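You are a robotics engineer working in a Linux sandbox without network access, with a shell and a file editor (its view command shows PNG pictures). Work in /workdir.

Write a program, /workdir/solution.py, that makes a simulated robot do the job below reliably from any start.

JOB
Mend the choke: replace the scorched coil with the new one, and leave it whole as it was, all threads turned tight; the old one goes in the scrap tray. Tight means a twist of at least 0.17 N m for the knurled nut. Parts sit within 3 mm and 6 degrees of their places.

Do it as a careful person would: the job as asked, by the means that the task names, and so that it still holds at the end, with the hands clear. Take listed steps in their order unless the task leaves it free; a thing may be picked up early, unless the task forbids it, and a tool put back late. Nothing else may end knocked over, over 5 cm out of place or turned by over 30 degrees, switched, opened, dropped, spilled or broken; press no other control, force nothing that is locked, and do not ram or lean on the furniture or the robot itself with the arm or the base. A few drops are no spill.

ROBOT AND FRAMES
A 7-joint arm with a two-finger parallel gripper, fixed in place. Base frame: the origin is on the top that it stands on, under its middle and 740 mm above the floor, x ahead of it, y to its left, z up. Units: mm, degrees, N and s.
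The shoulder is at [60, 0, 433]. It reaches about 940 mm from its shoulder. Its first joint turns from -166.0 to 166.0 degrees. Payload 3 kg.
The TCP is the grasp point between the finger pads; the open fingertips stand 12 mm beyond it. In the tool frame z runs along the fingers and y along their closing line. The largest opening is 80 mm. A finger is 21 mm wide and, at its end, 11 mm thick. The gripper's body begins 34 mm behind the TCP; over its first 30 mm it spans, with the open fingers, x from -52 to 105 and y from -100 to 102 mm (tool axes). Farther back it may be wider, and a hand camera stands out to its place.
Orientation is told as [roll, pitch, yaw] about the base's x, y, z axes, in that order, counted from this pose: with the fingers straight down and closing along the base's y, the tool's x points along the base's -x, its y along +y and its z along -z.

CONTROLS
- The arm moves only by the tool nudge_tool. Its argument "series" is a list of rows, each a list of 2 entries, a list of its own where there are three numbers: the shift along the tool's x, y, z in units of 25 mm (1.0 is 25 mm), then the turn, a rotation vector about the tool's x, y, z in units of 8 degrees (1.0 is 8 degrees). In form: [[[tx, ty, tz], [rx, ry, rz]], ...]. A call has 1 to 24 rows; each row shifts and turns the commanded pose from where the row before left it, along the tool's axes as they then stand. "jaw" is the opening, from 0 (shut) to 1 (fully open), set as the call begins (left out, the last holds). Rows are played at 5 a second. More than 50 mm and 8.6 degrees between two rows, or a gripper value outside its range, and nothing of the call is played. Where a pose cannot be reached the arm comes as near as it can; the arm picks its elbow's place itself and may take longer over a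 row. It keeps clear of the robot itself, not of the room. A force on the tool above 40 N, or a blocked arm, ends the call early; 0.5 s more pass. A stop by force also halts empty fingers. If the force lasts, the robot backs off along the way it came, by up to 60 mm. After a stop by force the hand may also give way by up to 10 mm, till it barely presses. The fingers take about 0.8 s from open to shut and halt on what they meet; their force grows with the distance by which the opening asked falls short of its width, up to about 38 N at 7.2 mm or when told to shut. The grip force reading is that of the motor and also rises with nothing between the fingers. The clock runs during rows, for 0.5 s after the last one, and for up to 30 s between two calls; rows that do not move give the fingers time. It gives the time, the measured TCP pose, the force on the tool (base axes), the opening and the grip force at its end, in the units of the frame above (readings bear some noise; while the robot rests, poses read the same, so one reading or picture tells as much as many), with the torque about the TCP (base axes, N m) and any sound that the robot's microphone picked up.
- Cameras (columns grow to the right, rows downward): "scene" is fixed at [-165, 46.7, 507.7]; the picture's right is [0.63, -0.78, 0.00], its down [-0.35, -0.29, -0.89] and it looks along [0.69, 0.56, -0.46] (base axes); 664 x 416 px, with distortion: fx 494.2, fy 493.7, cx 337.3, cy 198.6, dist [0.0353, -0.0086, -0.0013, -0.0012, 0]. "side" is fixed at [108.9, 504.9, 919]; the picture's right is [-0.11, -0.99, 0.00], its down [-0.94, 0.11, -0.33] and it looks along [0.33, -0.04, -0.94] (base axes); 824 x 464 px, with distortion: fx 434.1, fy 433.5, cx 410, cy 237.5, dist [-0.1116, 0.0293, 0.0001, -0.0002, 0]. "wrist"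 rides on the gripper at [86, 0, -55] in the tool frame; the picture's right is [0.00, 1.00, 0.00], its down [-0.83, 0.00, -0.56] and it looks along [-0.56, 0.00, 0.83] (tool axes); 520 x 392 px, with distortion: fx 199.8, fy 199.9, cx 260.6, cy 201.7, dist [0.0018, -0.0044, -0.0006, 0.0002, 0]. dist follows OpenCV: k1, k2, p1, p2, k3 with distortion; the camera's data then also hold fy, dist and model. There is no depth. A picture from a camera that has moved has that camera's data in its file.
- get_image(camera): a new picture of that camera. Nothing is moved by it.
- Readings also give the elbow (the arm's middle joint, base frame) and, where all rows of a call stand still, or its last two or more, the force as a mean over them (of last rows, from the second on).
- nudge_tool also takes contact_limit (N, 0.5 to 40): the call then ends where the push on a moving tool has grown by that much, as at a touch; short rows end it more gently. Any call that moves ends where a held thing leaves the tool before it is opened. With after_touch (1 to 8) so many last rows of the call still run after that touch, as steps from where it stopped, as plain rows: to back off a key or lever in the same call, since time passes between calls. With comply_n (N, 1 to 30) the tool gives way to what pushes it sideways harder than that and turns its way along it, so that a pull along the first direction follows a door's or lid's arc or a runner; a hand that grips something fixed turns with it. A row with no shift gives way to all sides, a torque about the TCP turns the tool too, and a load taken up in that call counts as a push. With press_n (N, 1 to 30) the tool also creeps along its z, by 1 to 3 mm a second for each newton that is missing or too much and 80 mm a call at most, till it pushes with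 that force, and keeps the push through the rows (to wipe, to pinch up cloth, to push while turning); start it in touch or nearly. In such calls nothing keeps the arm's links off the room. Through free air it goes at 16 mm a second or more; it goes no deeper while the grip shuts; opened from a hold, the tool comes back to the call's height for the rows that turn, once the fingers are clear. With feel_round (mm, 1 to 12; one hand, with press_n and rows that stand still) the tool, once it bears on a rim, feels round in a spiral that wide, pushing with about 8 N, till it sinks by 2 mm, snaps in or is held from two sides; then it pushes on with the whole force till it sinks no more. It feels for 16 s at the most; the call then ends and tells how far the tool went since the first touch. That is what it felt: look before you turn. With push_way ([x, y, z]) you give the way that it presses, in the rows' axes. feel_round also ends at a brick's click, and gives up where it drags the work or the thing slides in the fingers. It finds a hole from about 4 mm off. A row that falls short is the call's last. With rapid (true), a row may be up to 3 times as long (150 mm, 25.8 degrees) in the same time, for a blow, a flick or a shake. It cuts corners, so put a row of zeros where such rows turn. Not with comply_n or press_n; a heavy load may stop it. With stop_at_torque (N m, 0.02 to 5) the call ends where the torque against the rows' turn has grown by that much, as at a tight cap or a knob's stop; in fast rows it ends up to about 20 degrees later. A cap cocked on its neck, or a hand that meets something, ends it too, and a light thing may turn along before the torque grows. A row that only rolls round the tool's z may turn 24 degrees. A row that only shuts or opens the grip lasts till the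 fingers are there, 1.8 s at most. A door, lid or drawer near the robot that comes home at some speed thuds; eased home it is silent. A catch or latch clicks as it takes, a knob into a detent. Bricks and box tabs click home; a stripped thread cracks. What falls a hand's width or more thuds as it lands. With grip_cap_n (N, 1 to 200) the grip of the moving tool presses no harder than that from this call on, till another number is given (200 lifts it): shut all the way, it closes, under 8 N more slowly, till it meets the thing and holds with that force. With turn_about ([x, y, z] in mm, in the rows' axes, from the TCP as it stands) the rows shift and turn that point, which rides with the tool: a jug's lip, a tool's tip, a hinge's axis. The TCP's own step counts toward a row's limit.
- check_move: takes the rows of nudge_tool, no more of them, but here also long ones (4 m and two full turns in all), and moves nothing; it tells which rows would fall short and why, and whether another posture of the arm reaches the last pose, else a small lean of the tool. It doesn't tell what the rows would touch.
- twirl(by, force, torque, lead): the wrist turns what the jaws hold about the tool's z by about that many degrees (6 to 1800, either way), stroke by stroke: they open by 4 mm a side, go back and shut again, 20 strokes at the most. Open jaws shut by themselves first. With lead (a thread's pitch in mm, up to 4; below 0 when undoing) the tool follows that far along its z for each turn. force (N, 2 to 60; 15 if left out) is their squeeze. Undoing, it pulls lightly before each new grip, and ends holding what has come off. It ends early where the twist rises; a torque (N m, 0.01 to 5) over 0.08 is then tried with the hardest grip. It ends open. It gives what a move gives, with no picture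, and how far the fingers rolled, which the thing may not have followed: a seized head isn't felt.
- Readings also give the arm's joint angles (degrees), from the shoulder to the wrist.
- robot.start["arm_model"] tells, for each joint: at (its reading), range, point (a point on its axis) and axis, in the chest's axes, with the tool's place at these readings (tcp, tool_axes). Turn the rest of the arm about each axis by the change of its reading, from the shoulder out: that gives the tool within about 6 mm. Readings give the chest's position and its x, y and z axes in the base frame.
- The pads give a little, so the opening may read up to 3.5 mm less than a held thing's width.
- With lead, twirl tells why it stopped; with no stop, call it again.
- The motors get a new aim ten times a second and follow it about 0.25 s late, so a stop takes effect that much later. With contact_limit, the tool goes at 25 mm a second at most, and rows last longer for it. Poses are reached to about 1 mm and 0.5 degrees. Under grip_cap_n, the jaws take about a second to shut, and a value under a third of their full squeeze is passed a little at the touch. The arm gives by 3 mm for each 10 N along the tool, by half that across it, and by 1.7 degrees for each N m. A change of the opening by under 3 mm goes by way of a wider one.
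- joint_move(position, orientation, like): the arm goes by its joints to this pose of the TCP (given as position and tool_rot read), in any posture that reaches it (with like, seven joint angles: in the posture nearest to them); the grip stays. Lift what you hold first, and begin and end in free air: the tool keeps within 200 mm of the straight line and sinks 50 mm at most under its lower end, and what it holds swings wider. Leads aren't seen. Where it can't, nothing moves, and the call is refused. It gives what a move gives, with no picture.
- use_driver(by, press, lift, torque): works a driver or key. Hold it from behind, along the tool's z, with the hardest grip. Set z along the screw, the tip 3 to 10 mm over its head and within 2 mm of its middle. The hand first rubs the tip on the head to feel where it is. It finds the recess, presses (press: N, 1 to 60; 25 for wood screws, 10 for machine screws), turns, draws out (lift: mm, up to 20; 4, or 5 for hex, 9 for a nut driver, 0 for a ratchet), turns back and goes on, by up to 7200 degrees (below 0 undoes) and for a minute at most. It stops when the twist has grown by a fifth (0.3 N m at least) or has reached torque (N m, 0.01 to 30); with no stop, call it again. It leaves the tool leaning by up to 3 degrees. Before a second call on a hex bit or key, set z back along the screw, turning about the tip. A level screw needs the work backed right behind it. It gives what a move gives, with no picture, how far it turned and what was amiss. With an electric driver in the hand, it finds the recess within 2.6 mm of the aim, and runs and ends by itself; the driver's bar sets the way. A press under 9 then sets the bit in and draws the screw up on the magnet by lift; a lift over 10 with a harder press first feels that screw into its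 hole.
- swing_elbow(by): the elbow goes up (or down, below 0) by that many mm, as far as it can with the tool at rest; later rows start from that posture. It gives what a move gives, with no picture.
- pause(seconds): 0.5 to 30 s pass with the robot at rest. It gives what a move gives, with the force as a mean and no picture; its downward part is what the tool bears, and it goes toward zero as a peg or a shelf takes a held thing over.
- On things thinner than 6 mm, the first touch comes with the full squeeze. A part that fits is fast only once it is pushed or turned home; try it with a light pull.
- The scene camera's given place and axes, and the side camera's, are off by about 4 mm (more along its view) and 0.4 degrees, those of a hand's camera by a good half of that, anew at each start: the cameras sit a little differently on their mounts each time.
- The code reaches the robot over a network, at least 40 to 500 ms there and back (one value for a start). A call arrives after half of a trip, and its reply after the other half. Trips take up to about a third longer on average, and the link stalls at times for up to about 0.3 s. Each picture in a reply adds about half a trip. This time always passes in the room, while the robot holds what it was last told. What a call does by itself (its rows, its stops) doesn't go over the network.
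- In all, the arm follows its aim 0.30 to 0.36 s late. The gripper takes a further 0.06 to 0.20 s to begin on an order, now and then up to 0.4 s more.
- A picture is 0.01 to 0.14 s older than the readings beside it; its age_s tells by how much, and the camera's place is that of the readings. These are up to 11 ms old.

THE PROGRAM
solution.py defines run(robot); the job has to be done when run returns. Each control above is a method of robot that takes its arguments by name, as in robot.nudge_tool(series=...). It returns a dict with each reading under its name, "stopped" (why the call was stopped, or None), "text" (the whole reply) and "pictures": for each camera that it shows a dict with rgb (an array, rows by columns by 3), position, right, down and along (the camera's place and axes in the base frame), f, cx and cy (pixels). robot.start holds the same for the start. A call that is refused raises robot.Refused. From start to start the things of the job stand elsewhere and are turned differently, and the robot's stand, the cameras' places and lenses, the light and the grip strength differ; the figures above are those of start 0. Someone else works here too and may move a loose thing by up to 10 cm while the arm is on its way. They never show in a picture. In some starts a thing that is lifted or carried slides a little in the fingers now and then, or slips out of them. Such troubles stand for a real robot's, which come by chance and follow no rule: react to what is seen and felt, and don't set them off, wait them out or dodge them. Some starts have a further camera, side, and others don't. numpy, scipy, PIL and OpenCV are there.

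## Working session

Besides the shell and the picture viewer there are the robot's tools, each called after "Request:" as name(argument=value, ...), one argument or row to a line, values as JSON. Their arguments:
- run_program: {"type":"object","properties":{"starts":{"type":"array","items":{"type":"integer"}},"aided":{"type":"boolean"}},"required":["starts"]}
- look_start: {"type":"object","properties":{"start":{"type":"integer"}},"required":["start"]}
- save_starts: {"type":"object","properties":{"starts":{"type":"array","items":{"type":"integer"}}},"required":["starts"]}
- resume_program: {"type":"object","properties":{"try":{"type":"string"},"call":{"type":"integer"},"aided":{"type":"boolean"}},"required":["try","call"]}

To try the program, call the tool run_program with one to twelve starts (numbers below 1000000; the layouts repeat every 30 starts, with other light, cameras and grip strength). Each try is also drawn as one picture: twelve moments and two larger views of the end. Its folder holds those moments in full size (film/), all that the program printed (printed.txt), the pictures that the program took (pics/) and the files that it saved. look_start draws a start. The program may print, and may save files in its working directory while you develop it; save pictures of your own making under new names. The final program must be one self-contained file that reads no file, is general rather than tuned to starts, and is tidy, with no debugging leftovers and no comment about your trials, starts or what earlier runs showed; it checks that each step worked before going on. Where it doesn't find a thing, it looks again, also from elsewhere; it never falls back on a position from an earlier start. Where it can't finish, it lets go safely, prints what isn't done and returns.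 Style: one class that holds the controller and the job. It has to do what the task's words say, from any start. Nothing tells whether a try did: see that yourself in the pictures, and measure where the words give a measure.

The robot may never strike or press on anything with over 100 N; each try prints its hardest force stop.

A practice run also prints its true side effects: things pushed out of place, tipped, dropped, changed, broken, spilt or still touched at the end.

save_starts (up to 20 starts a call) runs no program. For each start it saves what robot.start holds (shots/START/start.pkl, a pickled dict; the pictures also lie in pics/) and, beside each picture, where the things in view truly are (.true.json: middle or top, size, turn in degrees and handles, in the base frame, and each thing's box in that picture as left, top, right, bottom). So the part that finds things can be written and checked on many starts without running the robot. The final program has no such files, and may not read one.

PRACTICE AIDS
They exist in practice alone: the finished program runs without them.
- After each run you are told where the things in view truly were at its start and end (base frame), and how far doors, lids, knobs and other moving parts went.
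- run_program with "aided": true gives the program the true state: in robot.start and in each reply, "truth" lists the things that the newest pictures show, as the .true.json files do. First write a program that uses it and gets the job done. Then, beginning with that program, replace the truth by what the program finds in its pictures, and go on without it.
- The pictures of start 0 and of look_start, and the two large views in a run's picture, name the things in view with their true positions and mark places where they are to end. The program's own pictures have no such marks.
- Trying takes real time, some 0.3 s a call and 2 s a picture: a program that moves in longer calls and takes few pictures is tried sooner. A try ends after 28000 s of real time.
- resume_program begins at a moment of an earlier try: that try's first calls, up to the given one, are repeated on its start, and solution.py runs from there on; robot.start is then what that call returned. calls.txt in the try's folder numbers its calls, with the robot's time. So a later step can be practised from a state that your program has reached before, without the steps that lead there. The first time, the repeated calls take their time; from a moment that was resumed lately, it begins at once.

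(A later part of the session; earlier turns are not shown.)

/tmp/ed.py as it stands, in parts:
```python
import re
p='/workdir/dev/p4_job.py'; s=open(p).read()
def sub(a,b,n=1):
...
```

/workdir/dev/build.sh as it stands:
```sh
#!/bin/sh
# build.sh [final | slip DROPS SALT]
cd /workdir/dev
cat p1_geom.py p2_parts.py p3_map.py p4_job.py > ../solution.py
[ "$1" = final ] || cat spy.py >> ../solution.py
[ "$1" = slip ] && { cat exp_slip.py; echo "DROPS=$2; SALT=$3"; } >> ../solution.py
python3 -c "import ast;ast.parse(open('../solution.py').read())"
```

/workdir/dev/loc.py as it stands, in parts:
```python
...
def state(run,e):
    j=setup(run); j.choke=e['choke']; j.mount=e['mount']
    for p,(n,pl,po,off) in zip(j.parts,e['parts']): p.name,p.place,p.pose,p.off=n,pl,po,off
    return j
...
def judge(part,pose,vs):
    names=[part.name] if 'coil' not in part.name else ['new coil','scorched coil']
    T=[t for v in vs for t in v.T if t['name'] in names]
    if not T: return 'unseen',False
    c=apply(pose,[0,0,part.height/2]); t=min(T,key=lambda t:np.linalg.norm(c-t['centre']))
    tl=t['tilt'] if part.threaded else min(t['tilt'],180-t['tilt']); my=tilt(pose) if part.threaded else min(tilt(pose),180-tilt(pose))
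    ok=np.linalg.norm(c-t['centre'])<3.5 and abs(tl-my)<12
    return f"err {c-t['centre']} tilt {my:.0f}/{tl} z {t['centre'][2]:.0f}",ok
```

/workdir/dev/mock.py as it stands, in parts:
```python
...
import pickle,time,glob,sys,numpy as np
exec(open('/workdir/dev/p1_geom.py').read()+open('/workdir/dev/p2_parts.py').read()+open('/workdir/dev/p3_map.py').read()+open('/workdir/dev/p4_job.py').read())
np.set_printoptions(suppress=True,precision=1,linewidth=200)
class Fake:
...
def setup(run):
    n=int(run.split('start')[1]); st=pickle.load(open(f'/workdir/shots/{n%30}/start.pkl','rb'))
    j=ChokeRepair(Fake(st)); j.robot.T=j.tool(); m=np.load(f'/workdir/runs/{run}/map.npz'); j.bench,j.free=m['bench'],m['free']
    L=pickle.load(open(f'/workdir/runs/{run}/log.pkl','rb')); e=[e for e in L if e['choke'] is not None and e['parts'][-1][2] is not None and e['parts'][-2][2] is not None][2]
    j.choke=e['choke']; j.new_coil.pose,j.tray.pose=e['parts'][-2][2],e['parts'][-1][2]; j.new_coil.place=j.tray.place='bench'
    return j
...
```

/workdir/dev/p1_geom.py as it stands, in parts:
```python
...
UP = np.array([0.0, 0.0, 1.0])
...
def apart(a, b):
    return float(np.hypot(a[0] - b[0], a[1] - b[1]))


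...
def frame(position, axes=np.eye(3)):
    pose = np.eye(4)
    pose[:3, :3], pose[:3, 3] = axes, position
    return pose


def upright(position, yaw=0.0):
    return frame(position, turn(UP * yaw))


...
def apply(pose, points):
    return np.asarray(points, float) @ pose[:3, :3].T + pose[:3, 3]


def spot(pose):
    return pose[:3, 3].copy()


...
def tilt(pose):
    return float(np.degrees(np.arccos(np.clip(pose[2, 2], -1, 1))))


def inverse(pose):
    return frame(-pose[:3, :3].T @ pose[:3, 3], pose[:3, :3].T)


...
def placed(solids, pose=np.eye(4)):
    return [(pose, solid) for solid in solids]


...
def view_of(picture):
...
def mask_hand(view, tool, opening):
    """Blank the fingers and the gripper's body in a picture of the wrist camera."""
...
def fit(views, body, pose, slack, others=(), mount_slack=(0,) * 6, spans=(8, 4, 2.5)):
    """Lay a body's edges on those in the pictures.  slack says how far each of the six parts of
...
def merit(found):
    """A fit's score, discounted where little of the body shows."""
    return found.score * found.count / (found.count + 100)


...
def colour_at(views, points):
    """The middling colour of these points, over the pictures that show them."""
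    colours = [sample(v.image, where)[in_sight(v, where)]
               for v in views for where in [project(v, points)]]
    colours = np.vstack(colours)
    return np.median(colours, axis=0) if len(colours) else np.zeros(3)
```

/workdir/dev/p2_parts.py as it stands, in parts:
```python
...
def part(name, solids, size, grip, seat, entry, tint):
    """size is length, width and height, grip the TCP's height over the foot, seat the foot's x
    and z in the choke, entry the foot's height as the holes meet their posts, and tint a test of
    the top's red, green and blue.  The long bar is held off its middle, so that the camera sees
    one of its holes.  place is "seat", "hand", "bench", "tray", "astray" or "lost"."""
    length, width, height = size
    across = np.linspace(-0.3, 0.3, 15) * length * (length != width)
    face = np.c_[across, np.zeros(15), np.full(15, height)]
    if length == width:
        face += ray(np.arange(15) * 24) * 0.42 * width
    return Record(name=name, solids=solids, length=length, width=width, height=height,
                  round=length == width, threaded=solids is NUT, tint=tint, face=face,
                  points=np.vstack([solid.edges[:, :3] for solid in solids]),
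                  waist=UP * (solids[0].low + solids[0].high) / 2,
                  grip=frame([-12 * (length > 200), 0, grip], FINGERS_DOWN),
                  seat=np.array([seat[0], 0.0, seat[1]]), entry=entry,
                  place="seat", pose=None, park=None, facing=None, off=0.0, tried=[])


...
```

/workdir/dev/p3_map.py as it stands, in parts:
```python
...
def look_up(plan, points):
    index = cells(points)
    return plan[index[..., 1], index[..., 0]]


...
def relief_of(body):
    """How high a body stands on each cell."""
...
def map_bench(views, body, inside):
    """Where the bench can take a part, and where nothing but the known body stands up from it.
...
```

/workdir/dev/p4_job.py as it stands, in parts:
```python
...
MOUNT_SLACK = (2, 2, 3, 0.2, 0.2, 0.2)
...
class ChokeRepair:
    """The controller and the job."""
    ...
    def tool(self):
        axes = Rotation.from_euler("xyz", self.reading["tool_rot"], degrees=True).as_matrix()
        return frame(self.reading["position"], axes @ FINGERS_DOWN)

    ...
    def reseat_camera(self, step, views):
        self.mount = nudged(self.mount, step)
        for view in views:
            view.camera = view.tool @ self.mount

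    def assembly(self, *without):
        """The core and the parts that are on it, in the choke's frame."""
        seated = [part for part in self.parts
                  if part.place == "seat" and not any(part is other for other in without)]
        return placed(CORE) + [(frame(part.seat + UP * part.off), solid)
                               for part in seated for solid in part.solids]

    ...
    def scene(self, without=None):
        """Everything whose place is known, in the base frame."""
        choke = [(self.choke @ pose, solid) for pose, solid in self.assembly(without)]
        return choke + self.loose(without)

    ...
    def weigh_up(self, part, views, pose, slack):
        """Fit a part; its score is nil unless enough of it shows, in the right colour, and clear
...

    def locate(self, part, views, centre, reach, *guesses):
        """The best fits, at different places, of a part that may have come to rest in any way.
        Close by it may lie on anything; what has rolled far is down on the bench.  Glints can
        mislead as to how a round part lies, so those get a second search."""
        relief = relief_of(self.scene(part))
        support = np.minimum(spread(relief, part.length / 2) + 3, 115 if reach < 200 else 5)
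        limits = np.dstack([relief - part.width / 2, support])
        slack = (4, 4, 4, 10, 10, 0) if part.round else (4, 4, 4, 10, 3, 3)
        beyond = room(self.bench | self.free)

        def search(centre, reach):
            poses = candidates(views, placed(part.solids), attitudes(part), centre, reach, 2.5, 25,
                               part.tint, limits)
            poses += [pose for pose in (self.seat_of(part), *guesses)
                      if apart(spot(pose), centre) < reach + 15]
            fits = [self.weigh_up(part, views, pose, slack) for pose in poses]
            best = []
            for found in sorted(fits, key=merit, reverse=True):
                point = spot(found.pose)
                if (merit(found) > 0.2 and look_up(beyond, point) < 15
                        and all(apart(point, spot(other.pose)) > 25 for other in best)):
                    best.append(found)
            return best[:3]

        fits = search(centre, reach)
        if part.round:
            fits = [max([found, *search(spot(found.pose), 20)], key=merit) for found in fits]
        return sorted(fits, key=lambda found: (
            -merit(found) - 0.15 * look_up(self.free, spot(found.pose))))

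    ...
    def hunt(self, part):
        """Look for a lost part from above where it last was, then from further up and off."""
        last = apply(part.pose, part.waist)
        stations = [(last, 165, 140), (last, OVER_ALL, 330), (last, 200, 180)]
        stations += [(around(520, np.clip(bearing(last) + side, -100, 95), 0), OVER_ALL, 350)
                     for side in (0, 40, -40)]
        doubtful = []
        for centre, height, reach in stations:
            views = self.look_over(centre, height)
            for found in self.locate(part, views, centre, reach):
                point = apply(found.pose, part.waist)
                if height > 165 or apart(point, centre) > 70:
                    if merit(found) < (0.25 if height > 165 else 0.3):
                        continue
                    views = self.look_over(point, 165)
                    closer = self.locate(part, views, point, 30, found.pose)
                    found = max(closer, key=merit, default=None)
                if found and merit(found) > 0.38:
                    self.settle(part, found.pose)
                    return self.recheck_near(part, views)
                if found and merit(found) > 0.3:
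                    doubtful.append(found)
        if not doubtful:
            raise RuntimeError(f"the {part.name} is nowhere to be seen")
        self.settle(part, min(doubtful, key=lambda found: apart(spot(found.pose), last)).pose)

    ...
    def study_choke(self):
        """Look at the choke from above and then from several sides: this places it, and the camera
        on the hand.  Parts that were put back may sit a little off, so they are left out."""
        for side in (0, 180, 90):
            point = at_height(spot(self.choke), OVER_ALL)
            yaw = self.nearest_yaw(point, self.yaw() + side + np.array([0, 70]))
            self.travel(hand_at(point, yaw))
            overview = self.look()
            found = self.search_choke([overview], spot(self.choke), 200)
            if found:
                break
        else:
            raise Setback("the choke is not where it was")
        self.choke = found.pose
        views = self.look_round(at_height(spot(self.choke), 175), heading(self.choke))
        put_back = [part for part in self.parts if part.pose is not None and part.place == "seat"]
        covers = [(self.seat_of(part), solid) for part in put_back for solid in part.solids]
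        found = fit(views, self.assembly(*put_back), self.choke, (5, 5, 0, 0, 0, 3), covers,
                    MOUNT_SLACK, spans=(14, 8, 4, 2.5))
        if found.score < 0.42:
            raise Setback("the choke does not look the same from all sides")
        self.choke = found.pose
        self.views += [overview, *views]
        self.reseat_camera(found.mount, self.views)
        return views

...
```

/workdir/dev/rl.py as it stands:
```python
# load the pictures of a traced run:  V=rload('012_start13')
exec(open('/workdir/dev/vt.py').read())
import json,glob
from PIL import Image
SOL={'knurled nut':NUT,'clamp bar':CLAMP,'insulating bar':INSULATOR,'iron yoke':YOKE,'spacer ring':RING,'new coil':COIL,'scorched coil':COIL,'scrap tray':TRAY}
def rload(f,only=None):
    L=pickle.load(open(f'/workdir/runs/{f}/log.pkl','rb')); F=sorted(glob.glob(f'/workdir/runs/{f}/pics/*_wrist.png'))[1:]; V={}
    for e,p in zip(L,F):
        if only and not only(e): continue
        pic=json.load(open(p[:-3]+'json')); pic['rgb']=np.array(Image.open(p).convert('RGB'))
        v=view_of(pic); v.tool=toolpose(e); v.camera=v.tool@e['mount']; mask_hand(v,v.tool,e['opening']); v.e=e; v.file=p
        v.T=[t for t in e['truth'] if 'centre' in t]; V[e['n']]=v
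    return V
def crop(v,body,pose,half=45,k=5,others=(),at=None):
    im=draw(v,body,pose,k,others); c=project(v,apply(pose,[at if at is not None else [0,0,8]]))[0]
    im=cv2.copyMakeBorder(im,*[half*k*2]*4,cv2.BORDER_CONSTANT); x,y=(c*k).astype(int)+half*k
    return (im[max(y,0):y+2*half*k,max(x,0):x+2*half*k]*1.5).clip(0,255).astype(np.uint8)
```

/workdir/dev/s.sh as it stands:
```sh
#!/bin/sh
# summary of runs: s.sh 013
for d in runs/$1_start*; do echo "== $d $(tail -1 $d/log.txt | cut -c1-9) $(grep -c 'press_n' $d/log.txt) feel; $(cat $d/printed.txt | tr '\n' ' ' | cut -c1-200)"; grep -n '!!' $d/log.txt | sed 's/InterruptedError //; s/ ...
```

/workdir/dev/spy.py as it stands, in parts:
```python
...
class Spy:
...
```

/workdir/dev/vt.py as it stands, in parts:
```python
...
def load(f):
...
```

```bash
cd /workdir && cat > /tmp/p71.py <<'E'
exec(open('/workdir/dev/loc.py').read().split('if __name__')[0].split('def judge')[0])
R='/workdir/runs/040_start71/pics/'
F=sorted(glob.glob(R+'*_wrist.json'),key=lambda p:int(p.split('/')[-1].split('_')[0]))
def pic(f):
    p=json.load(open(f)); p['rgb']=np.array(Image.open(f[:-4]+'png').convert('RGB')); return p
j=setup('028_start41') if os.path.exists('/workdir/runs/028_start41') else None
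st=pickle.load(open('/workdir/shots/11/start.pkl','rb'))
st['pictures']={k:pic(R+f'000_{k}.json') for k in ('scene','side','wrist')}
m=json.load(open(F[0])); print({k:v for k,v in m.items() if k!='rgb'})
j=ChokeRepair(Fake(st))
# nominal mount: the tool is upright in the first picture after the swing
cam=view_of(pic(F[6])).camera
ty=cam[:3,0].copy(); ty[2]=0; ty/=np.linalg.norm(ty); tz=-UP; tx=np.cross(ty,tz)
T=frame(spot(cam)-86*tx+55*tz,np.c_[tx,ty,tz]); j.mount=inverse(T)@cam; m0=j.mount.copy()
def V(i,op=80):
    v=view_of(pic(F[i])); v.tool=v.camera@inverse(m0); v.camera=v.tool@j.mount; mask_hand(v,v.tool,op); return v
S=[V(i) for i in range(1,9)]
j.choke=upright([597,405,0],11)
f=fit(S[5:],j.assembly(),j.choke,(5,5,0,0,0,3),(),MOUNT_SLACK,spans=(14,8,4,2.5)); j.choke=f.pose; j.reseat_camera(f.mount,S); print(f.score,spot(f.pose),f.mount)
j.views=S
j.tray.pose=upright([424,197,0],-158); j.new_coil.pose=upright([373,417,0]); j.tray.place=j.new_coil.place='bench'
j.bench,j.free=map_bench(S,j.scene(),spot(j.choke))
nut=j.nuts[0]; nut.place='lost'
if __name__=='__main__':
  for a,c,reach in ((14,(401,319,0),330),(18,(187,328,10),30),(22,(187,328,10),30),(38,(185,329,10),30),(58,(187,329,10),140)):
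    vs=[V(i) for i in range(a,a+4)]
    for f in j.locate(nut,vs,np.array(c,float),reach):
        b=j.weigh_up(nut,S,f.pose,(4,4,4,10,10,0)); b0=fit(S,placed(nut.solids),f.pose,(2,2,2,3,3,0),j.scene(nut))
        print(a,round(merit(f),2),round(f.score,2),f.count,spot(f.pose),round(tilt(f.pose)),'bench',look_up(j.bench,spot(f.pose)),'before',round(b.score,2),b.count,round(b0.score,2),colour_at(S,apply(f.pose,nut.face)))
E
time python3 /tmp/p71.py
```

```text
{'position': [128.1, 470.0, 451.1], 'right': [0.0, 1.0, -0.0006], 'down': [0.828, 0.0003, 0.5607], 'along': [0.5607, -0.0005, -0.828], 'f': 199.8, 'cx': 260.6, 'cy': 201.7, 'fy': 199.9, 'dist': [0.0018, -0.0044, -0.0006, 0.0002, 0], 'model': 'radial', 'age_s': 0.048}
0.6779664552880658 [596.8 404.7   0. ] [ 2.4 -2.6 -1.3  0.2  0.1  0. ]
14 0.29 0.44 205 [373.  406.6  27.1] 116 bench True before 0.0 328 0.32 [103.5 103.8  84.6]
14 0.35 0.46 322 [123.9 220.3  18.5] 61 bench False before 0.5 471 0.58 [179.1 166.1  99.2]
58 0.33 0.4 426 [ 79.7 235.6   8.9] 78 bench False before 0.47 497 0.32 [158.1 148.5  76.6]
58 0.32 0.4 388 [ 79.3 234.8  10.3] 68 bench False before 0.3 327 0.32 [134.3 132.7  59.4]
58 0.3 0.37 445 [ 91.  246.4   7.3] 80 bench False before 0.0 424 0.38 [179.4 168.9 102.7]
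real	0m33.788s
user	0m32.784s
sys	0m0.304s
```

```bash
cd /workdir && python3 - <<'E'
import glob,re
for f in sorted(glob.glob('runs/0[23]*_start*/log.txt')):
    L=open(f).read().split('\n'); cur=None
    for i,l in enumerate(L):
        m=re.match(r'( *)> hunt (.*)',l)
        if m: cur=(len(m[1]),m[2],i); locs=[]
        elif cur and re.match(r' *= \[\(',l): locs.append(float(re.search(r'\[\(([\d.]+)',l)[1]))
        elif cur and re.match(r' *= (astray|bench|seat) ',l):
            if len(locs)>3 or (locs and locs[-1]<0.4): print(f.split('/')[1],cur[1],cur[2],locs,l.strip()[:110])
            cur=None
E
```

```text
020_start25 knurled nut 121 [0.29, 0.24, 0.32, 0.31, 0.55, 0.49] = astray [228.  224.8   5.8] 57 ERR [ 0.4  0.6 -0.7] yaw -17.8 tilt 55
023_start3 knurled nut 811 [0.32, 0.4, 0.35, 0.38, 0.35, 0.23, 0.41, 0.37, 0.42, 0.36, 0.34, 0.27, 0.41, 0.33, 0.45] = astray [-342.3 -451.8    7. ] 62 ERR [ 152.9 -490.4   -1.4] yaw -8.5 tilt 90
024_start29 scorched coil 305 [0.33, 0.65, 0.33, 0.31, 0.23, 0.35, 0.33, 0.34, 0.34, 0.61, 0.33, 0.32, 0.23, 0.32] = astray [ 1.2  8.4 20.7] 13 ERR [-0.7  3.6 -1.7] yaw -73.4 tilt 0
028_start46 knurled nut 629 [0.46, 0.35] = astray [ -4.3 159.6  12.3] 91
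028_start54 scorched coil 231 [0.47, 0.35, 0.67, 0.35, 0.33, 0.31, 0.64, 0.34, 0.25, 0.29, 0.68, 0.32, 0.36, 0.32, 0.33, 0.29, 0.28, 0.28] = astray [-18.9  -4.5  16.9] 30
029_start37 knurled nut 88 [0.26, 0.27, 0.25, 0.27, 0.26, 0.49, 0.6] = astray [-167.4   -3.1   20.2] 179 ERR [-0.   0.1  0.2] yaw 69.9 tilt 180
```

```bash
cd /workdir && nproc && cat > /tmp/p72.py <<'E'
__name__='x'
exec(open('/tmp/p71.py').read())
from multiprocessing import Pool
def job(a):
    vs=[V(i) for i in range(a,a+4)]
    P=np.array([spot(v.tool) for v in vs])
    if np.ptp(P,axis=0).max()>8: return []
    c=P.mean(0); out=[]
    reach=330 if c[2]>300 else 180
    for f in j.locate(nut,vs,c,reach):
        b=j.weigh_up(nut,S,f.pose,(2,2,2,3,3,0)); b0=fit(S,placed(nut.solids),f.pose,(2,2,2,3,3,0),j.scene(nut))
        out.append(f"{a} z{c[2]:.0f} m {merit(f):.2f} s {f.score:.2f} {spot(f.pose).round()} bench {look_up(j.bench,spot(f.pose))} before {b.score:.2f} {b0.score:.2f} n{b0.count} tint {nut.tint(*colour_at(S,apply(f.pose,nut.face)))}")
    return out
cv2.setNumThreads(1)
for a in range(10,130,4):
    for l in job(a): print(l,flush=True)
E
time python3 /tmp/p72.py | awk '$4>=0.28'
```

```text
2
{'position': [128.1, 470.0, 451.1], 'right': [0.0, 1.0, -0.0006], 'down': [0.828, 0.0003, 0.5607], 'along': [0.5607, -0.0005, -0.828], 'f': 199.8, 'cx': 260.6, 'cy': 201.7, 'fy': 199.9, 'dist': [0.0018, -0.0044, -0.0006, 0.0002, 0], 'model': 'radial', 'age_s': 0.048}
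14 z330 m 0.46 s 0.61 [ 84. 229.  17.] bench False before 0.47 0.47 n363 tint True
14 z330 m 0.45 s 0.60 [ 87. 231.  18.] bench False before 0.50 0.50 n368 tint True
14 z330 m 0.36 s 0.47 [124. 220.  18.] bench False before 0.59 0.59 n557 tint True
18 z165 m 0.35 s 0.44 [ 66. 219.  21.] bench False before 0.26 0.26 n329 tint True
22 z165 m 0.31 s 0.39 [ 83. 241.   7.] bench False before 0.00 0.32 n348 tint True
22 z165 m 0.32 s 0.40 [101. 221.   8.] bench False before 0.44 0.44 n418 tint True
34 z331 m 0.33 s 0.45 [128. 226.  25.] bench False before 0.48 0.48 n438 tint True
38 z165 m 0.28 s 0.34 [ 91. 246.   8.] bench False before 0.36 0.36 n359 tint True
38 z165 m 0.31 s 0.39 [ 66. 223.   5.] bench False before 0.27 0.27 n297 tint True
42 z330 m 0.37 s 0.54 [365. 412.  26.] bench True before 0.00 0.42 n248 tint True
50 z165 m 0.30 s 0.39 [ 68. 224.   6.] bench False before 0.27 0.27 n302 tint True
50 z165 m 0.28 s 0.36 [100. 224.  10.] bench False before 0.00 0.42 n415 tint True
54 z330 m 0.32 s 0.41 [366. 378.  29.] bench True before 0.00 0.23 n474 tint True
58 z166 m 0.29 s 0.38 [341. 397.  18.] bench True before 0.00 0.49 n199 tint True
58 z166 m 0.28 s 0.34 [ 91. 246.   6.] bench False before 0.00 0.37 n357 tint True
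58 z166 m 0.31 s 0.39 [ 98. 220.   9.] bench False before 0.43 0.43 n435 tint True
62 z330 m 0.39 s 0.47 [ 92. 220.  21.] bench False before 0.34 0.34 n374 tint False
70 z200 m 0.30 s 0.42 [354. 419.  54.] bench True before 0.20 0.20 n640 tint True
70 z200 m 0.32 s 0.39 [ 98. 221.  10.] bench False before 0.42 0.42 n422 tint False
74 z166 m 0.35 s 0.43 [ 81. 240.  16.] bench False before 0.31 0.31 n326 tint True
74 z166 m 0.30 s 0.37 [ 80. 238.   8.] bench False before 0.35 0.35 n326 tint True
78 z165 m 0.29 s 0.36 [ 91. 247.  11.] bench False before 0.42 0.42 n326 tint True
82 z330 m 0.40 s 0.58 [365. 413.  26.] bench True before 0.00 0.69 n76 tint True
82 z330 m 0.43 s 0.55 [ 98. 224.  15.] bench False before 0.00 0.40 n411 tint False
82 z330 m 0.41 s 0.52 [ 91. 218.  13.] bench False before 0.33 0.33 n393 tint True
90 z165 m 0.33 s 0.41 [ 82. 240.  15.] bench False before 0.33 0.33 n321 tint True
90 z165 m 0.31 s 0.39 [ 82. 240.  15.] bench False before 0.32 0.32 n321 tint True
94 z330 m 0.31 s 0.38 [ 99. 239.  23.] bench False before 0.42 0.42 n414 tint True
98 z165 m 0.28 s 0.35 [ 81. 238.  11.] bench False before 0.33 0.33 n313 tint True
98 z165 m 0.28 s 0.37 [340. 394.  25.] bench True before 0.00 0.40 n217 tint True
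98 z165 m 0.28 s 0.35 [109. 228.   6.] bench False before 0.49 0.49 n440 tint True
106 z165 m 0.35 s 0.43 [ 81. 239.  15.] bench False before 0.33 0.33 n322 tint True
106 z165 m 0.32 s 0.39 [101. 223.   8.] bench False before 0.43 0.43 n425 tint True
110 z331 m 0.44 s 0.60 [116. 233.  10.] bench False before 0.00 0.47 n411 tint False
118 z165 m 0.28 s 0.34 [ 91. 247.  10.] bench False before 0.39 0.39 n340 tint True
118 z165 m 0.35 s 0.44 [ 66. 220.  17.] bench False before 0.35 0.35 n379 tint True
122 z330 m 0.38 s 0.46 [ 84. 235.  11.] bench False before 0.00 0.44 n357 tint True
126 z165 m 0.28 s 0.43 [349. 390.  53.] bench True before 0.15 0.15 n624 tint False
126 z165 m 0.33 s 0.42 [ 67. 219.  21.] bench False before 0.28 0.28 n335 tint True
126 z165 m 0.31 s 0.38 [ 97. 220.  10.] bench False before 0.43 0.43 n429 tint False
real	7m27.048s
user	7m22.242s
sys	0m1.110s
```

```bash
cd /workdir && cat > /tmp/p73.py <<'E'
exec(open('/workdir/dev/loc.py').read().split('if __name__')[0])
import re
cv2.setNumThreads(1)
runs=sorted(d.split('/')[-2] for d in glob.glob('/workdir/runs/0[23][03-9]_start*/log.pkl'))
for run in runs[int(sys.argv[1])::2]:
    if not os.path.exists(f'/workdir/runs/{run}/map.npz'): continue
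    L=pickle.load(open(f'/workdir/runs/{run}/log.pkl','rb'))
    todo=[]; seen=set()
    for a,b in zip(L,L[1:]):
        for i,(p,q) in enumerate(zip(a['parts'],b['parts'])):
            if p[1]=='lost' and q[1] in('astray','bench') and p[2] is not None and q[2] is not None: todo.append((a,i,q[2]))
    # places after a hunt, from the log
    T=open(f'/workdir/runs/{run}/log.txt').read()
    H=[(a['n'],i) for a,b in zip(L,L[1:]) for i,(p,q) in enumerate(zip(a['parts'],b['parts'])) if p[1]=='lost' and p[2] is not None and (q[1]!='lost' or np.abs(p[2]-q[2]).max()>0)]
    if not H or not any(e['truth'] for e in L): continue
    try:
        S=list(rload(run,lambda e:e['n']<=L[7]['n']).values())
        for n,i in H:
            k=[e['n'] for e in L].index(n); ns=[e['n'] for e in L[k-2:k+1]]
            vs=list(rload(run,lambda e:e['n'] in ns).values()); j=state(run,vs[-1].e); part=j.parts[i]
            names=[part.name] if 'coil' not in part.name else ['new coil','scorched coil']
            C=[t for v in vs for t in v.T if t['name'] in names]
            if not C: continue
            c=min(C,key=lambda t:apart(t['centre'],spot(vs[-1].tool)))['centre']
            if look_up(relief_of(j.scene(part)),np.array(c,float))>20: continue
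            F=j.locate(part,vs,np.array(c,float),20)
            if not F: continue
            f=F[0]; txt,ok=judge(part,f.pose,vs)
            for v in S: v.camera=v.tool@j.mount
            b=fit(S,placed(part.solids),f.pose,(2,2,2,3,3,0),j.scene(part))
            print(run,part.name,'ok',ok,'bench',look_up(j.bench,spot(f.pose)),f'm {merit(f):.2f} s {f.score:.2f} before {b.score:.2f} ratio {b.score/f.score:.2f}',apply(inverse(j.choke),spot(f.pose)).round(),flush=True)
    except Exception as e: print(run,'err',repr(e)[:80])
E
(timeout 540 python3 /tmp/p73.py 0 > /tmp/o0.txt & timeout 540 python3 /tmp/p73.py 1 > /tmp/o1.txt; wait); cat /tmp/o0.txt /tmp/o1.txt | sort | cut -c1-130
```

```text
020_start11 err IndexError('list index out of range')
020_start13 err IndexError('list index out of range')
020_start16 err IndexError('list index out of range')
020_start18 err IndexError('list index out of range')
020_start21 err IndexError('list index out of range')
020_start22 err IndexError('list index out of range')
020_start23 err IndexError('list index out of range')
020_start24 err IndexError('list index out of range')
020_start26 err IndexError('list index out of range')
020_start28 err IndexError('list index out of range')
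020_start29 err IndexError('list index out of range')
023_start0 err IndexError('list index out of range')
023_start1 err IndexError('list index out of range')
023_start10 err IndexError('list index out of range')
023_start12 err IndexError('list index out of range')
023_start19 err IndexError('list index out of range')
023_start2 err IndexError('list index out of range')
023_start27 err IndexError('list index out of range')
023_start3 err IndexError('list index out of range')
023_start4 err IndexError('list index out of range')
023_start5 err IndexError('list index out of range')
023_start7 err IndexError('list index out of range')
023_start8 err IndexError('list index out of range')
024_start1 err IndexError('list index out of range')
024_start14 err IndexError('list index out of range')
024_start15 err IndexError('list index out of range')
024_start29 err IndexError('list index out of range')
024_start3 err IndexError('list index out of range')
024_start4 err IndexError('list index out of range')
024_start6 err IndexError('list index out of range')
024_start7 err IndexError('list index out of range')
024_start8 err IndexError('list index out of range')
024_start9 err IndexError('list index out of range')
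029_start30 err TypeError("'types.SimpleNamespace' object is not callable")
029_start30 insulating bar ok True bench True m 0.71 s 0.83 before 0.04 ratio 0.05 [-126.  117.   -1.]
029_start32 err TypeError("'types.SimpleNamespace' object is not callable")
029_start32 knurled nut ok True bench True m 0.53 s 0.69 before 0.03 ratio 0.04 [ 80. 175.  19.]
029_start34 err TypeError("'types.SimpleNamespace' object is not callable")
029_start35 err TypeError("'types.SimpleNamespace' object is not callable")
029_start37 err TypeError("'types.SimpleNamespace' object is not callable")
029_start40 err TypeError("'types.SimpleNamespace' object is not callable")
029_start42 err TypeError("'types.SimpleNamespace' object is not callable")
029_start49 err TypeError("'types.SimpleNamespace' object is not callable")
029_start57 err TypeError("'types.SimpleNamespace' object is not callable")
039_start1 err TypeError("'types.SimpleNamespace' object is not callable")
039_start12 err TypeError("'types.SimpleNamespace' object is not callable")
039_start34 err TypeError("'types.SimpleNamespace' object is not callable")
```

```bash
cd /workdir && sed -i 's/; part=j.parts\[i\]/; P=j.parts[i]/; s/part\.name/P.name/g; s/j.scene(part)/j.scene(P)/g; s/j.locate(part/j.locate(P/; s/judge(part/judge(P/; s/part\.solids/P.solids/; s/0\[23\]\[03-9\]_start/0[23]9_start/; s/    if not os.path.exists/    if 0 and not os.path.exists/' /tmp/p73.py && sed -i 's/>20: continue/>200: continue/' /tmp/p73.py && (timeout 540 python3 /tmp/p73.py 0 > /tmp/o0.txt & timeout 540 python3 /tmp/p73.py 1 > /tmp/o1.txt; wait); cat /tmp/o0.txt /tmp/o1.txt | sort | cut -c1-130
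```

```text
029_start30 insulating bar ok True bench True m 0.71 s 0.83 before 0.04 ratio 0.05 [-126.  117.   -1.]
029_start30 spacer ring ok False bench True m 0.33 s 0.45 before 0.17 ratio 0.39 [-52.   3.  68.]
029_start32 iron yoke ok True bench True m 0.51 s 0.59 before 0.02 ratio 0.04 [ 23. 148.  -2.]
029_start32 iron yoke ok True bench True m 0.55 s 0.65 before 0.10 ratio 0.15 [15. 75. -0.]
029_start32 knurled nut ok True bench True m 0.49 s 0.64 before 0.12 ratio 0.19 [126. 179.  12.]
029_start32 knurled nut ok True bench True m 0.50 s 0.73 before 0.10 ratio 0.14 [ 52. 215.  -1.]
029_start32 knurled nut ok True bench True m 0.53 s 0.69 before 0.03 ratio 0.04 [ 80. 175.  19.]
029_start34 clamp bar ok True bench True m 0.65 s 0.73 before 0.05 ratio 0.07 [ 65. -89.  34.]
029_start34 clamp bar ok True bench True m 0.74 s 0.83 before 0.02 ratio 0.02 [ 104. -266.   -1.]
029_start34 knurled nut ok True bench True m 0.48 s 0.69 before 0.11 ratio 0.17 [-103.   -0.  107.]
029_start34 knurled nut ok True bench True m 0.49 s 0.70 before 0.10 ratio 0.15 [-102.    0.  107.]
029_start34 new coil ok True bench True m 0.49 s 0.61 before 0.33 ratio 0.54 [  99. -109.   22.]
029_start34 new coil ok True bench True m 0.62 s 0.77 before 0.03 ratio 0.04 [ 119. -162.   -0.]
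029_start35 iron yoke ok True bench True m 0.66 s 0.76 before 0.02 ratio 0.02 [-15. 138.  -0.]
029_start35 knurled nut ok True bench True m 0.51 s 0.74 before 0.08 ratio 0.11 [-139.  -71.    0.]
029_start35 knurled nut ok True bench True m 0.53 s 0.77 before 0.08 ratio 0.11 [-168. -124.   -1.]
029_start35 knurled nut ok True bench True m 0.54 s 0.78 before 0.08 ratio 0.11 [-140.  -71.    0.]
029_start37 clamp bar ok True bench True m 0.61 s 0.69 before 0.01 ratio 0.02 [-191.  174.   -1.]
029_start37 clamp bar ok True bench True m 0.74 s 0.84 before 0.16 ratio 0.19 [-82.  60.  -1.]
029_start37 insulating bar ok True bench True m 0.65 s 0.76 before 0.19 ratio 0.25 [-90.  50.   4.]
029_start37 insulating bar ok True bench True m 0.65 s 0.76 before 0.19 ratio 0.25 [-90.  50.   4.]
029_start37 insulating bar ok True bench True m 0.66 s 0.77 before 0.19 ratio 0.24 [-90.  50.   4.]
029_start37 insulating bar ok True bench True m 0.66 s 0.77 before 0.19 ratio 0.25 [-90.  50.   4.]
029_start37 insulating bar ok True bench True m 0.66 s 0.78 before 0.19 ratio 0.24 [-90.  50.   3.]
029_start37 insulating bar ok True bench True m 0.66 s 0.79 before 0.19 ratio 0.24 [-90.  49.   3.]
029_start37 insulating bar ok True bench True m 0.68 s 0.79 before 0.19 ratio 0.24 [-90.  50.   4.]
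029_start37 insulating bar ok True bench True m 0.73 s 0.86 before 0.05 ratio 0.06 [-188.   59.   -1.]
029_start37 insulating bar ok True bench True m 0.74 s 0.86 before 0.02 ratio 0.03 [-169.   91.   -1.]
029_start37 knurled nut ok True bench True m 0.46 s 0.62 before 0.01 ratio 0.02 [-12. 190.  11.]
029_start37 knurled nut ok True bench True m 0.56 s 0.73 before 0.01 ratio 0.02 [-167.   -3.   18.]
029_start37 knurled nut ok True bench True m 0.56 s 0.82 before 0.01 ratio 0.01 [-59. 249.  -1.]
029_start40 insulating bar ok True bench True m 0.63 s 0.73 before 0.08 ratio 0.11 [-72. 252.   0.]
029_start42 clamp bar ok True bench True m 0.73 s 0.83 before 0.08 ratio 0.09 [-217.  -81.   -0.]
029_start42 spacer ring ok True bench True m 0.56 s 0.73 before 0.02 ratio 0.03 [ -1. -49.   6.]
029_start49 new coil ok True bench True m 0.57 s 0.74 before 0.10 ratio 0.14 [ 128. -190.   21.]
029_start49 new coil ok True bench True m 0.66 s 0.82 before 0.09 ratio 0.11 [ 245. -305.   -1.]
029_start49 spacer ring ok True bench True m 0.64 s 0.84 before 0.23 ratio 0.27 [-0.  1. 56.]
029_start57 new coil ok True bench True m 0.45 s 0.55 before 0.15 ratio 0.27 [230.  43.  21.]
029_start57 new coil ok True bench True m 0.64 s 0.79 before 0.14 ratio 0.17 [228.  77.  -1.]
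029_start57 new coil ok True bench True m 0.65 s 0.80 before 0.01 ratio 0.02 [111.  40.   6.]
039_start1 insulating bar ok True bench True m 0.66 s 0.77 before 0.07 ratio 0.10 [-18. -75.  -0.]
039_start1 spacer ring ok True bench True m 0.55 s 0.73 before 0.02 ratio 0.03 [-15. -85.  -0.]
039_start1 spacer ring ok True bench True m 0.58 s 0.76 before 0.01 ratio 0.01 [  42. -104.   -0.]
039_start12 insulating bar ok True bench True m 0.69 s 0.84 before 0.20 ratio 0.24 [-0. -0. 80.]
039_start12 insulating bar ok True bench True m 0.76 s 0.89 before 0.01 ratio 0.01 [ 11. -85.  -2.]
039_start12 insulating bar ok True bench True m 0.77 s 0.90 before 0.02 ratio 0.02 [  26. -162.   -2.]
039_start12 iron yoke ok True bench True m 0.70 s 0.81 before 0.04 ratio 0.04 [ -13. -157.   -1.]
039_start12 iron yoke ok True bench True m 0.70 s 0.82 before 0.06 ratio 0.07 [ -2. -63.  -2.]
039_start34 insulating bar ok True bench True m 0.68 s 0.79 before 0.03 ratio 0.03 [-23. -98.  -1.]
039_start34 insulating bar ok True bench True m 0.72 s 0.84 before 0.03 ratio 0.04 [ -33. -156.   -1.]
039_start34 spacer ring ok True bench True m 0.62 s 0.81 before 0.01 ratio 0.02 [-74. -78.   6.]
039_start34 spacer ring ok True bench True m 0.62 s 0.81 before 0.06 ratio 0.07 [-117.  -93.   -1.]
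```

```bash
cd /workdir && mkdir -p dev/old8 && cp dev/p*.py dev/old8/ && cat dev/ed.py && python3 - <<'E'
import re
p='/workdir/dev/p4_job.py'; s=open(p).read()
def sub(a,b):
    global s
    assert s.count(a)==1,(s.count(a),a); s=s.replace(a,b)
sub('''    def locate(self, part, views, centre, reach, *guesses):''','''    def was_there(self, part, found):
        """Whether a weak fit off the clear bench suits the first pictures too, as a label would."""
        if merit(found) > 0.5 or look_up(self.bench, spot(found.pose)):
            return False
        before = fit(self.views, placed(part.solids), found.pose, (2, 2, 2, 3, 3, 0), self.scene())
        return before.score > 0.5 * found.score

    def locate(self, part, views, centre, reach, *guesses):''')
sub('''                        and all(apart(point, spot(other.pose)) > 25 for other in best)):
''','''                        and all(apart(point, spot(other.pose)) > 25 for other in best)
                        and not self.was_there(part, found)):
''')
sub('''        """Look for a lost part from above where it last was, then from further up and off."""
''','''        """Look for a lost part from above where it last was, then from further up and off.  If
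        it shows clearly nowhere, a doubtful sighting is followed up, but three times at most."""
''')
sub('''        if not doubtful:
            raise''','''        part.doubts += 1
        if not doubtful or part.doubts > 3:
            raise''')
sub('''        self.views += [overview, *views]
''','''        if self.bench is None:
            self.views += [overview, *views]
''')
open(p,'w').write(s)
p='/workdir/dev/p2_parts.py'; s=open(p).read()
sub('off=0.0, tried=[])','off=0.0, tried=[], doubts=0)')
open(p,'w').write(s)
E
dev/build.sh final; awk 'length>100' solution.py; grep -n "self.views" solution.py
cat > /tmp/p74.py <<'E'
__name__='x'
exec(open('/tmp/p71.py').read())
cv2.setNumThreads(1)
for a in range(10+4*int(sys.argv[1]),130,8):
    vs=[V(i) for i in range(a,a+4)]
    P=np.array([spot(v.tool) for v in vs])
    if np.ptp(P,axis=0).max()>8: continue
    c=P.mean(0); t=time.time()
    print(a,c.round(),[(round(merit(f),2),spot(f.pose).round().tolist()) for f in j.locate(nut,vs,c,330 if c[2]>300 else 180)],round(time.time()-t),flush=True)
E
(python3 /tmp/p74.py 0 > /tmp/o0.txt & python3 /tmp/p74.py 1 > /tmp/o1.txt; wait); cat /tmp/o0.txt /tmp/o1.txt | grep -v position | sort -n
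```

```text
import re
p='/workdir/dev/p4_job.py'; s=open(p).read()
def sub(a,b,n=1):
    global s
    assert s.count(a)>=1,('missing',a)
    assert n!=1 or s.count(a)==1,('many',a)
    s=s.replace(a,b)
def meth(name,new,ind='    '):
    """replace a whole def"""
    global s
    m=re.search(r'^'+ind+r'def '+name+r'\(.*?(?=^'+ind+r'(def |class |# -)|^\S|\Z)',s,re.S|re.M)
    assert m,name
    tail=re.search(r'\n*\Z',m.group(0)).group(0)
    s=s[:m.start()]+(new.strip('\n')+tail if new else '')+s[m.end():]
def save(): open(p,'w').write(s)
815:        self.views, self.trail = [], []
1100:        before = fit(self.views, placed(part.solids), found.pose, (2, 2, 2, 3, 3, 0), self.scene())
1210:            self.views += views
1215:                self.reseat_camera(found.mount, self.views)
1245:            self.views += [overview, *views]
1246:        self.reseat_camera(found.mount, self.views)
1880:        self.bench, self.free = map_bench(self.views, self.scene(), spot(self.choke))
0.6779664552880658 [596.8 404.7   0. ] [ 2.4 -2.6 -1.3  0.2  0.1  0. ]
0.6779664552880658 [596.8 404.7   0. ] [ 2.4 -2.6 -1.3  0.2  0.1  0. ]
10 [401. 319. 166.] [(0.24, [368.0, 409.0, 28.0]), (0.22, [373.0, 416.0, 28.0])] 19
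14 [400. 319. 330.] [] 9
18 [186. 329. 165.] [(0.24, [355.0, 389.0, 48.0])] 11
22 [185. 329. 165.] [(0.27, [349.0, 390.0, 53.0]), (0.21, [367.0, 407.0, 39.0])] 14
26 [400. 320. 200.] [(0.26, [374.0, 411.0, 33.0]), (0.26, [379.0, 410.0, 29.0])] 22
30 [390. 404. 165.] [(0.25, [376.0, 414.0, 30.0])] 17
34 [440. 355. 331.] [] 9
38 [185. 329. 165.] [(0.27, [348.0, 391.0, 52.0])] 11
42 [235. 399. 330.] [(0.37, [365.0, 412.0, 26.0])] 12
46 [355. 409. 165.] [(0.25, [374.0, 416.0, 29.0])] 16
50 [185. 329. 165.] [(0.23, [355.0, 389.0, 48.0])] 11
54 [535.  49. 330.] [(0.32, [366.0, 378.0, 29.0]), (0.25, [591.0, 370.0, 8.0])] 15
58 [185. 329. 166.] [(0.29, [341.0, 397.0, 18.0])] 13
62 [160. 315. 330.] [(0.27, [341.0, 396.0, 21.0])] 13
66 [350. 404. 165.] [(0.23, [371.0, 414.0, 31.0])] 16
70 [185. 330. 200.] [(0.3, [354.0, 419.0, 54.0])] 10
74 [185. 330. 166.] [(0.25, [348.0, 390.0, 53.0]), (0.22, [357.0, 388.0, 47.0])] 13
78 [185. 330. 165.] [(0.24, [352.0, 390.0, 50.0])] 9
82 [240. 405. 330.] [(0.4, [365.0, 413.0, 26.0])] 13
86 [356. 404. 166.] [(0.25, [375.0, 417.0, 30.0])] 17
90 [185. 329. 165.] [(0.24, [355.0, 388.0, 48.0])] 12
94 [185. 350. 330.] [] 10
98 [185. 330. 165.] [(0.28, [340.0, 395.0, 23.0]), (0.28, [340.0, 394.0, 25.0])] 16
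102 [360. 400. 165.] [(0.25, [374.0, 417.0, 32.0])] 19
106 [185. 329. 165.] [(0.26, [351.0, 389.0, 50.0])] 10
110 [445. 344. 331.] [] 8
114 [185. 330. 165.] [(0.25, [355.0, 389.0, 48.0])] 11
118 [185. 329. 165.] [(0.25, [356.0, 389.0, 48.0])] 13
122 [160. 314. 330.] [] 8
126 [185. 329. 165.] [(0.28, [349.0, 390.0, 53.0])] 10
```

```bash
cd /workdir && dev/build.sh && python3 -c "import solution"
```

```text
(no output)
```

Request:
run_program(
  starts=[71],
  aided=true,
)

```text
start 71: the program ran to its end; ended at 767 s after 369 calls; force stops 0; side effects: none; picture: runs/041_start71/film.png
truly, at the start (base frame, mm): choke core middle [597.0, 405.0, 57.0], turned -169.0 degrees; red choke coil middle [656.0, 417.0, 39.0], turned -169.0 degrees; spacer ring middle [656.0, 417.0, 62.0], turned -169.0 degrees; new coil middle [373.0, 417.0, 17.0], turned -22.0 degrees; spacer ring middle [597.0, 405.0, 62.0], turned -169.0 degrees; blue choke coil middle [538.0, 393.0, 39.0], turned -169.0 degrees; spacer ring middle [538.0, 393.0, 62.0], turned -169.0 degrees; iron yoke middle [597.0, 405.0, 74.0], turned -169.0 degrees; insulating bar middle [597.0, 405.0, 86.0], turned -169.0 degrees; clamp bar middle [597.0, 405.0, 96.0], turned -169.0 degrees; knurled nut middle [697.0, 425.0, 111.0], turned -169.0 degrees; knurled nut middle [497.0, 385.0, 111.0], turned -169.0 degrees; scorched coil middle [597.0, 405.0, 39.0], turned -169.0 degrees; scrap tray top [424.0, 197.0, 4.0], turned -158.0 degrees
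truly, at the end (base frame, mm): choke core middle [597.0, 405.0, 57.0], turned -169.0 degrees; red choke coil middle [656.0, 416.0, 39.0], turned -169.0 degrees; spacer ring middle [656.0, 416.0, 62.0], turned -169.0 degrees; new coil middle [597.0, 404.0, 39.0], turned 9.0 degrees; spacer ring middle [598.0, 405.0, 62.0], turned -169.0 degrees; blue choke coil middle [538.0, 393.0, 39.0], turned -169.0 degrees; spacer ring middle [538.0, 393.0, 62.0], turned -169.0 degrees; iron yoke middle [597.0, 405.0, 74.0], turned -169.0 degrees; insulating bar middle [597.0, 405.0, 86.0], turned -169.0 degrees; clamp bar middle [596.0, 405.0, 96.0], turned -169.0 degrees; knurled nut middle [697.0, 424.0, 111.0], turned 23.0 degrees; knurled nut middle [497.0, 385.0, 111.0], turned 42.0 degrees; scorched coil middle [423.0, 195.0, 21.0], turned -169.0 degrees; scrap tray top [424.0, 197.0, 4.0], turned -158.0 degrees; scrap tray middle [424.0, 197.0, 15.0], turned -158.0 degrees; leaflet middle [734.0, 148.0, 133.0], turned -126.0 degrees
The choke is mended and the scorched coil is in the tray.
```

```bash
cd /workdir && dev/s.sh 041 && grep -c "> hunt" runs/041_start71/log.txt; cat dev/exp_cramp.py; diff <(cat dev/old8/p*.py) <(cat dev/p1_geom.py dev/p2_parts.py dev/p3_map.py dev/p4_job.py); df -h /workdir | tail -1
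```

```text
== runs/041_start71 cpu 40.74 1 feel; The choke is mended and the scorched coil is in the tray. 
0

def run(robot):
    global _f
    _f=open('log.txt','w')
    st=dict(robot.start); st['pictures']=robot.get_image(camera='wrist')['pictures']
    sp=Spy(robot); sp.start=st
    j=_job[0]=ChokeRepair(sp)
    A=lambda t:say(t,j.reading['joint angles'],j.reading['position'],j.reading['tool_rot'])
    A('start')
    j.persist(j.travel,hand_at(np.array([535.4,123.3,160]),-83.5))
    A('end')
    _f.close(); print('ok')
438c438
<                   place="seat", pose=None, park=None, facing=None, off=0.0, tried=[])
---
>                   place="seat", pose=None, park=None, facing=None, off=0.0, tried=[], doubts=0)
1095a1096,1102
>     def was_there(self, part, found):
>         """Whether a weak fit off the clear bench suits the first pictures too, as a label would."""
>         if merit(found) > 0.5 or look_up(self.bench, spot(found.pose)):
>             return False
>         before = fit(self.views, placed(part.solids), found.pose, (2, 2, 2, 3, 3, 0), self.scene())
>         return before.score > 0.5 * found.score
> 
1116c1123,1124
<                         and all(apart(point, spot(other.pose)) > 25 for other in best)):
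---
>                         and all(apart(point, spot(other.pose)) > 25 for other in best)
>                         and not self.was_there(part, found)):
1149c1157,1158
<         """Look for a lost part from above where it last was, then from further up and off."""
---
>         """Look for a lost part from above where it last was, then from further up and off.  If
>         it shows clearly nowhere, a doubtful sighting is followed up, but three times at most."""
1170c1179,1180
<         if not doubtful:
---
>         part.doubts += 1
>         if not doubtful or part.doubts > 3:
1234c1244,1245
<         self.views += [overview, *views]
---
>         if self.bench is None:
>             self.views += [overview, *views]
/dev/vda        252G  2.9G   79G   4% /
```

```bash
cd /workdir && cat > dev/exp_floor.py <<'E'

def run(robot):
    global _f
    _f=open('log.txt','w')
    st=dict(robot.start); st['pictures']=robot.get_image(camera='wrist')['pictures']
    sp=Spy(robot); sp.start=st
    j=_job[0]=ChokeRepair(sp)
    j.first_bearing=lambda:27.0
    nut=j.nuts[0]; nut.place='lost'; nut.pose=upright([401,319,40])
    j.run()
    pickle.dump(_log,open('log.pkl','wb')); _f.close()
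E
dev/build.sh && cat dev/exp_floor.py >> solution.py && python3 -c "import solution"
```

```text
(no output)
```

Request:
resume_program(
  try="040_start71",
  call=49,
  aided=true,
)

```text
start 71: the program ran to its end; ended at 1093 s after 476 calls; force stops 0; side effects: none; picture: runs/042_start71/film.png
truly, at the start (base frame, mm): choke core middle [597.0, 405.0, 57.0], turned -169.0 degrees; red choke coil middle [656.0, 417.0, 39.0], turned -169.0 degrees; spacer ring middle [656.0, 417.0, 62.0], turned -169.0 degrees; new coil middle [373.0, 417.0, 17.0], turned -22.0 degrees; spacer ring middle [597.0, 405.0, 62.0], turned -169.0 degrees; blue choke coil middle [538.0, 393.0, 39.0], turned -169.0 degrees; spacer ring middle [538.0, 393.0, 62.0], turned -169.0 degrees; iron yoke middle [597.0, 405.0, 74.0], turned -169.0 degrees; insulating bar middle [597.0, 405.0, 86.0], turned -169.0 degrees; clamp bar middle [597.0, 405.0, 96.0], turned -169.0 degrees; knurled nut middle [697.0, 425.0, 111.0], turned -169.0 degrees; knurled nut middle [497.0, 385.0, 111.0], turned -169.0 degrees; scorched coil middle [597.0, 405.0, 39.0], turned -169.0 degrees; scrap tray top [424.0, 197.0, 4.0], turned -158.0 degrees
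truly, at the end (base frame, mm): choke core middle [597.0, 405.0, 57.0], turned -169.0 degrees; red choke coil middle [655.0, 417.0, 39.0], turned -169.0 degrees; spacer ring middle [655.0, 417.0, 62.0], turned -169.0 degrees; new coil middle [596.0, 405.0, 39.0], turned -37.0 degrees; spacer ring middle [597.0, 406.0, 62.0], turned -168.0 degrees; blue choke coil middle [538.0, 393.0, 39.0], turned -169.0 degrees; spacer ring middle [538.0, 393.0, 62.0], turned -169.0 degrees; iron yoke middle [597.0, 406.0, 74.0], turned -169.0 degrees; insulating bar middle [597.0, 406.0, 86.0], turned -169.0 degrees; clamp bar middle [597.0, 405.0, 96.0], turned -169.0 degrees; knurled nut middle [697.0, 425.0, 111.0], turned 26.0 degrees; knurled nut middle [497.0, 385.0, 111.0], turned 34.0 degrees; scorched coil middle [425.0, 195.0, 21.0], turned -164.0 degrees; scrap tray top [424.0, 198.0, 4.0], turned -158.0 degrees; scrap tray middle [424.0, 198.0, 15.0], turned -158.0 degrees; leaflet middle [734.0, 148.0, 133.0], turned -126.0 degrees
The choke is mended and the scorched coil is in the tray.
```

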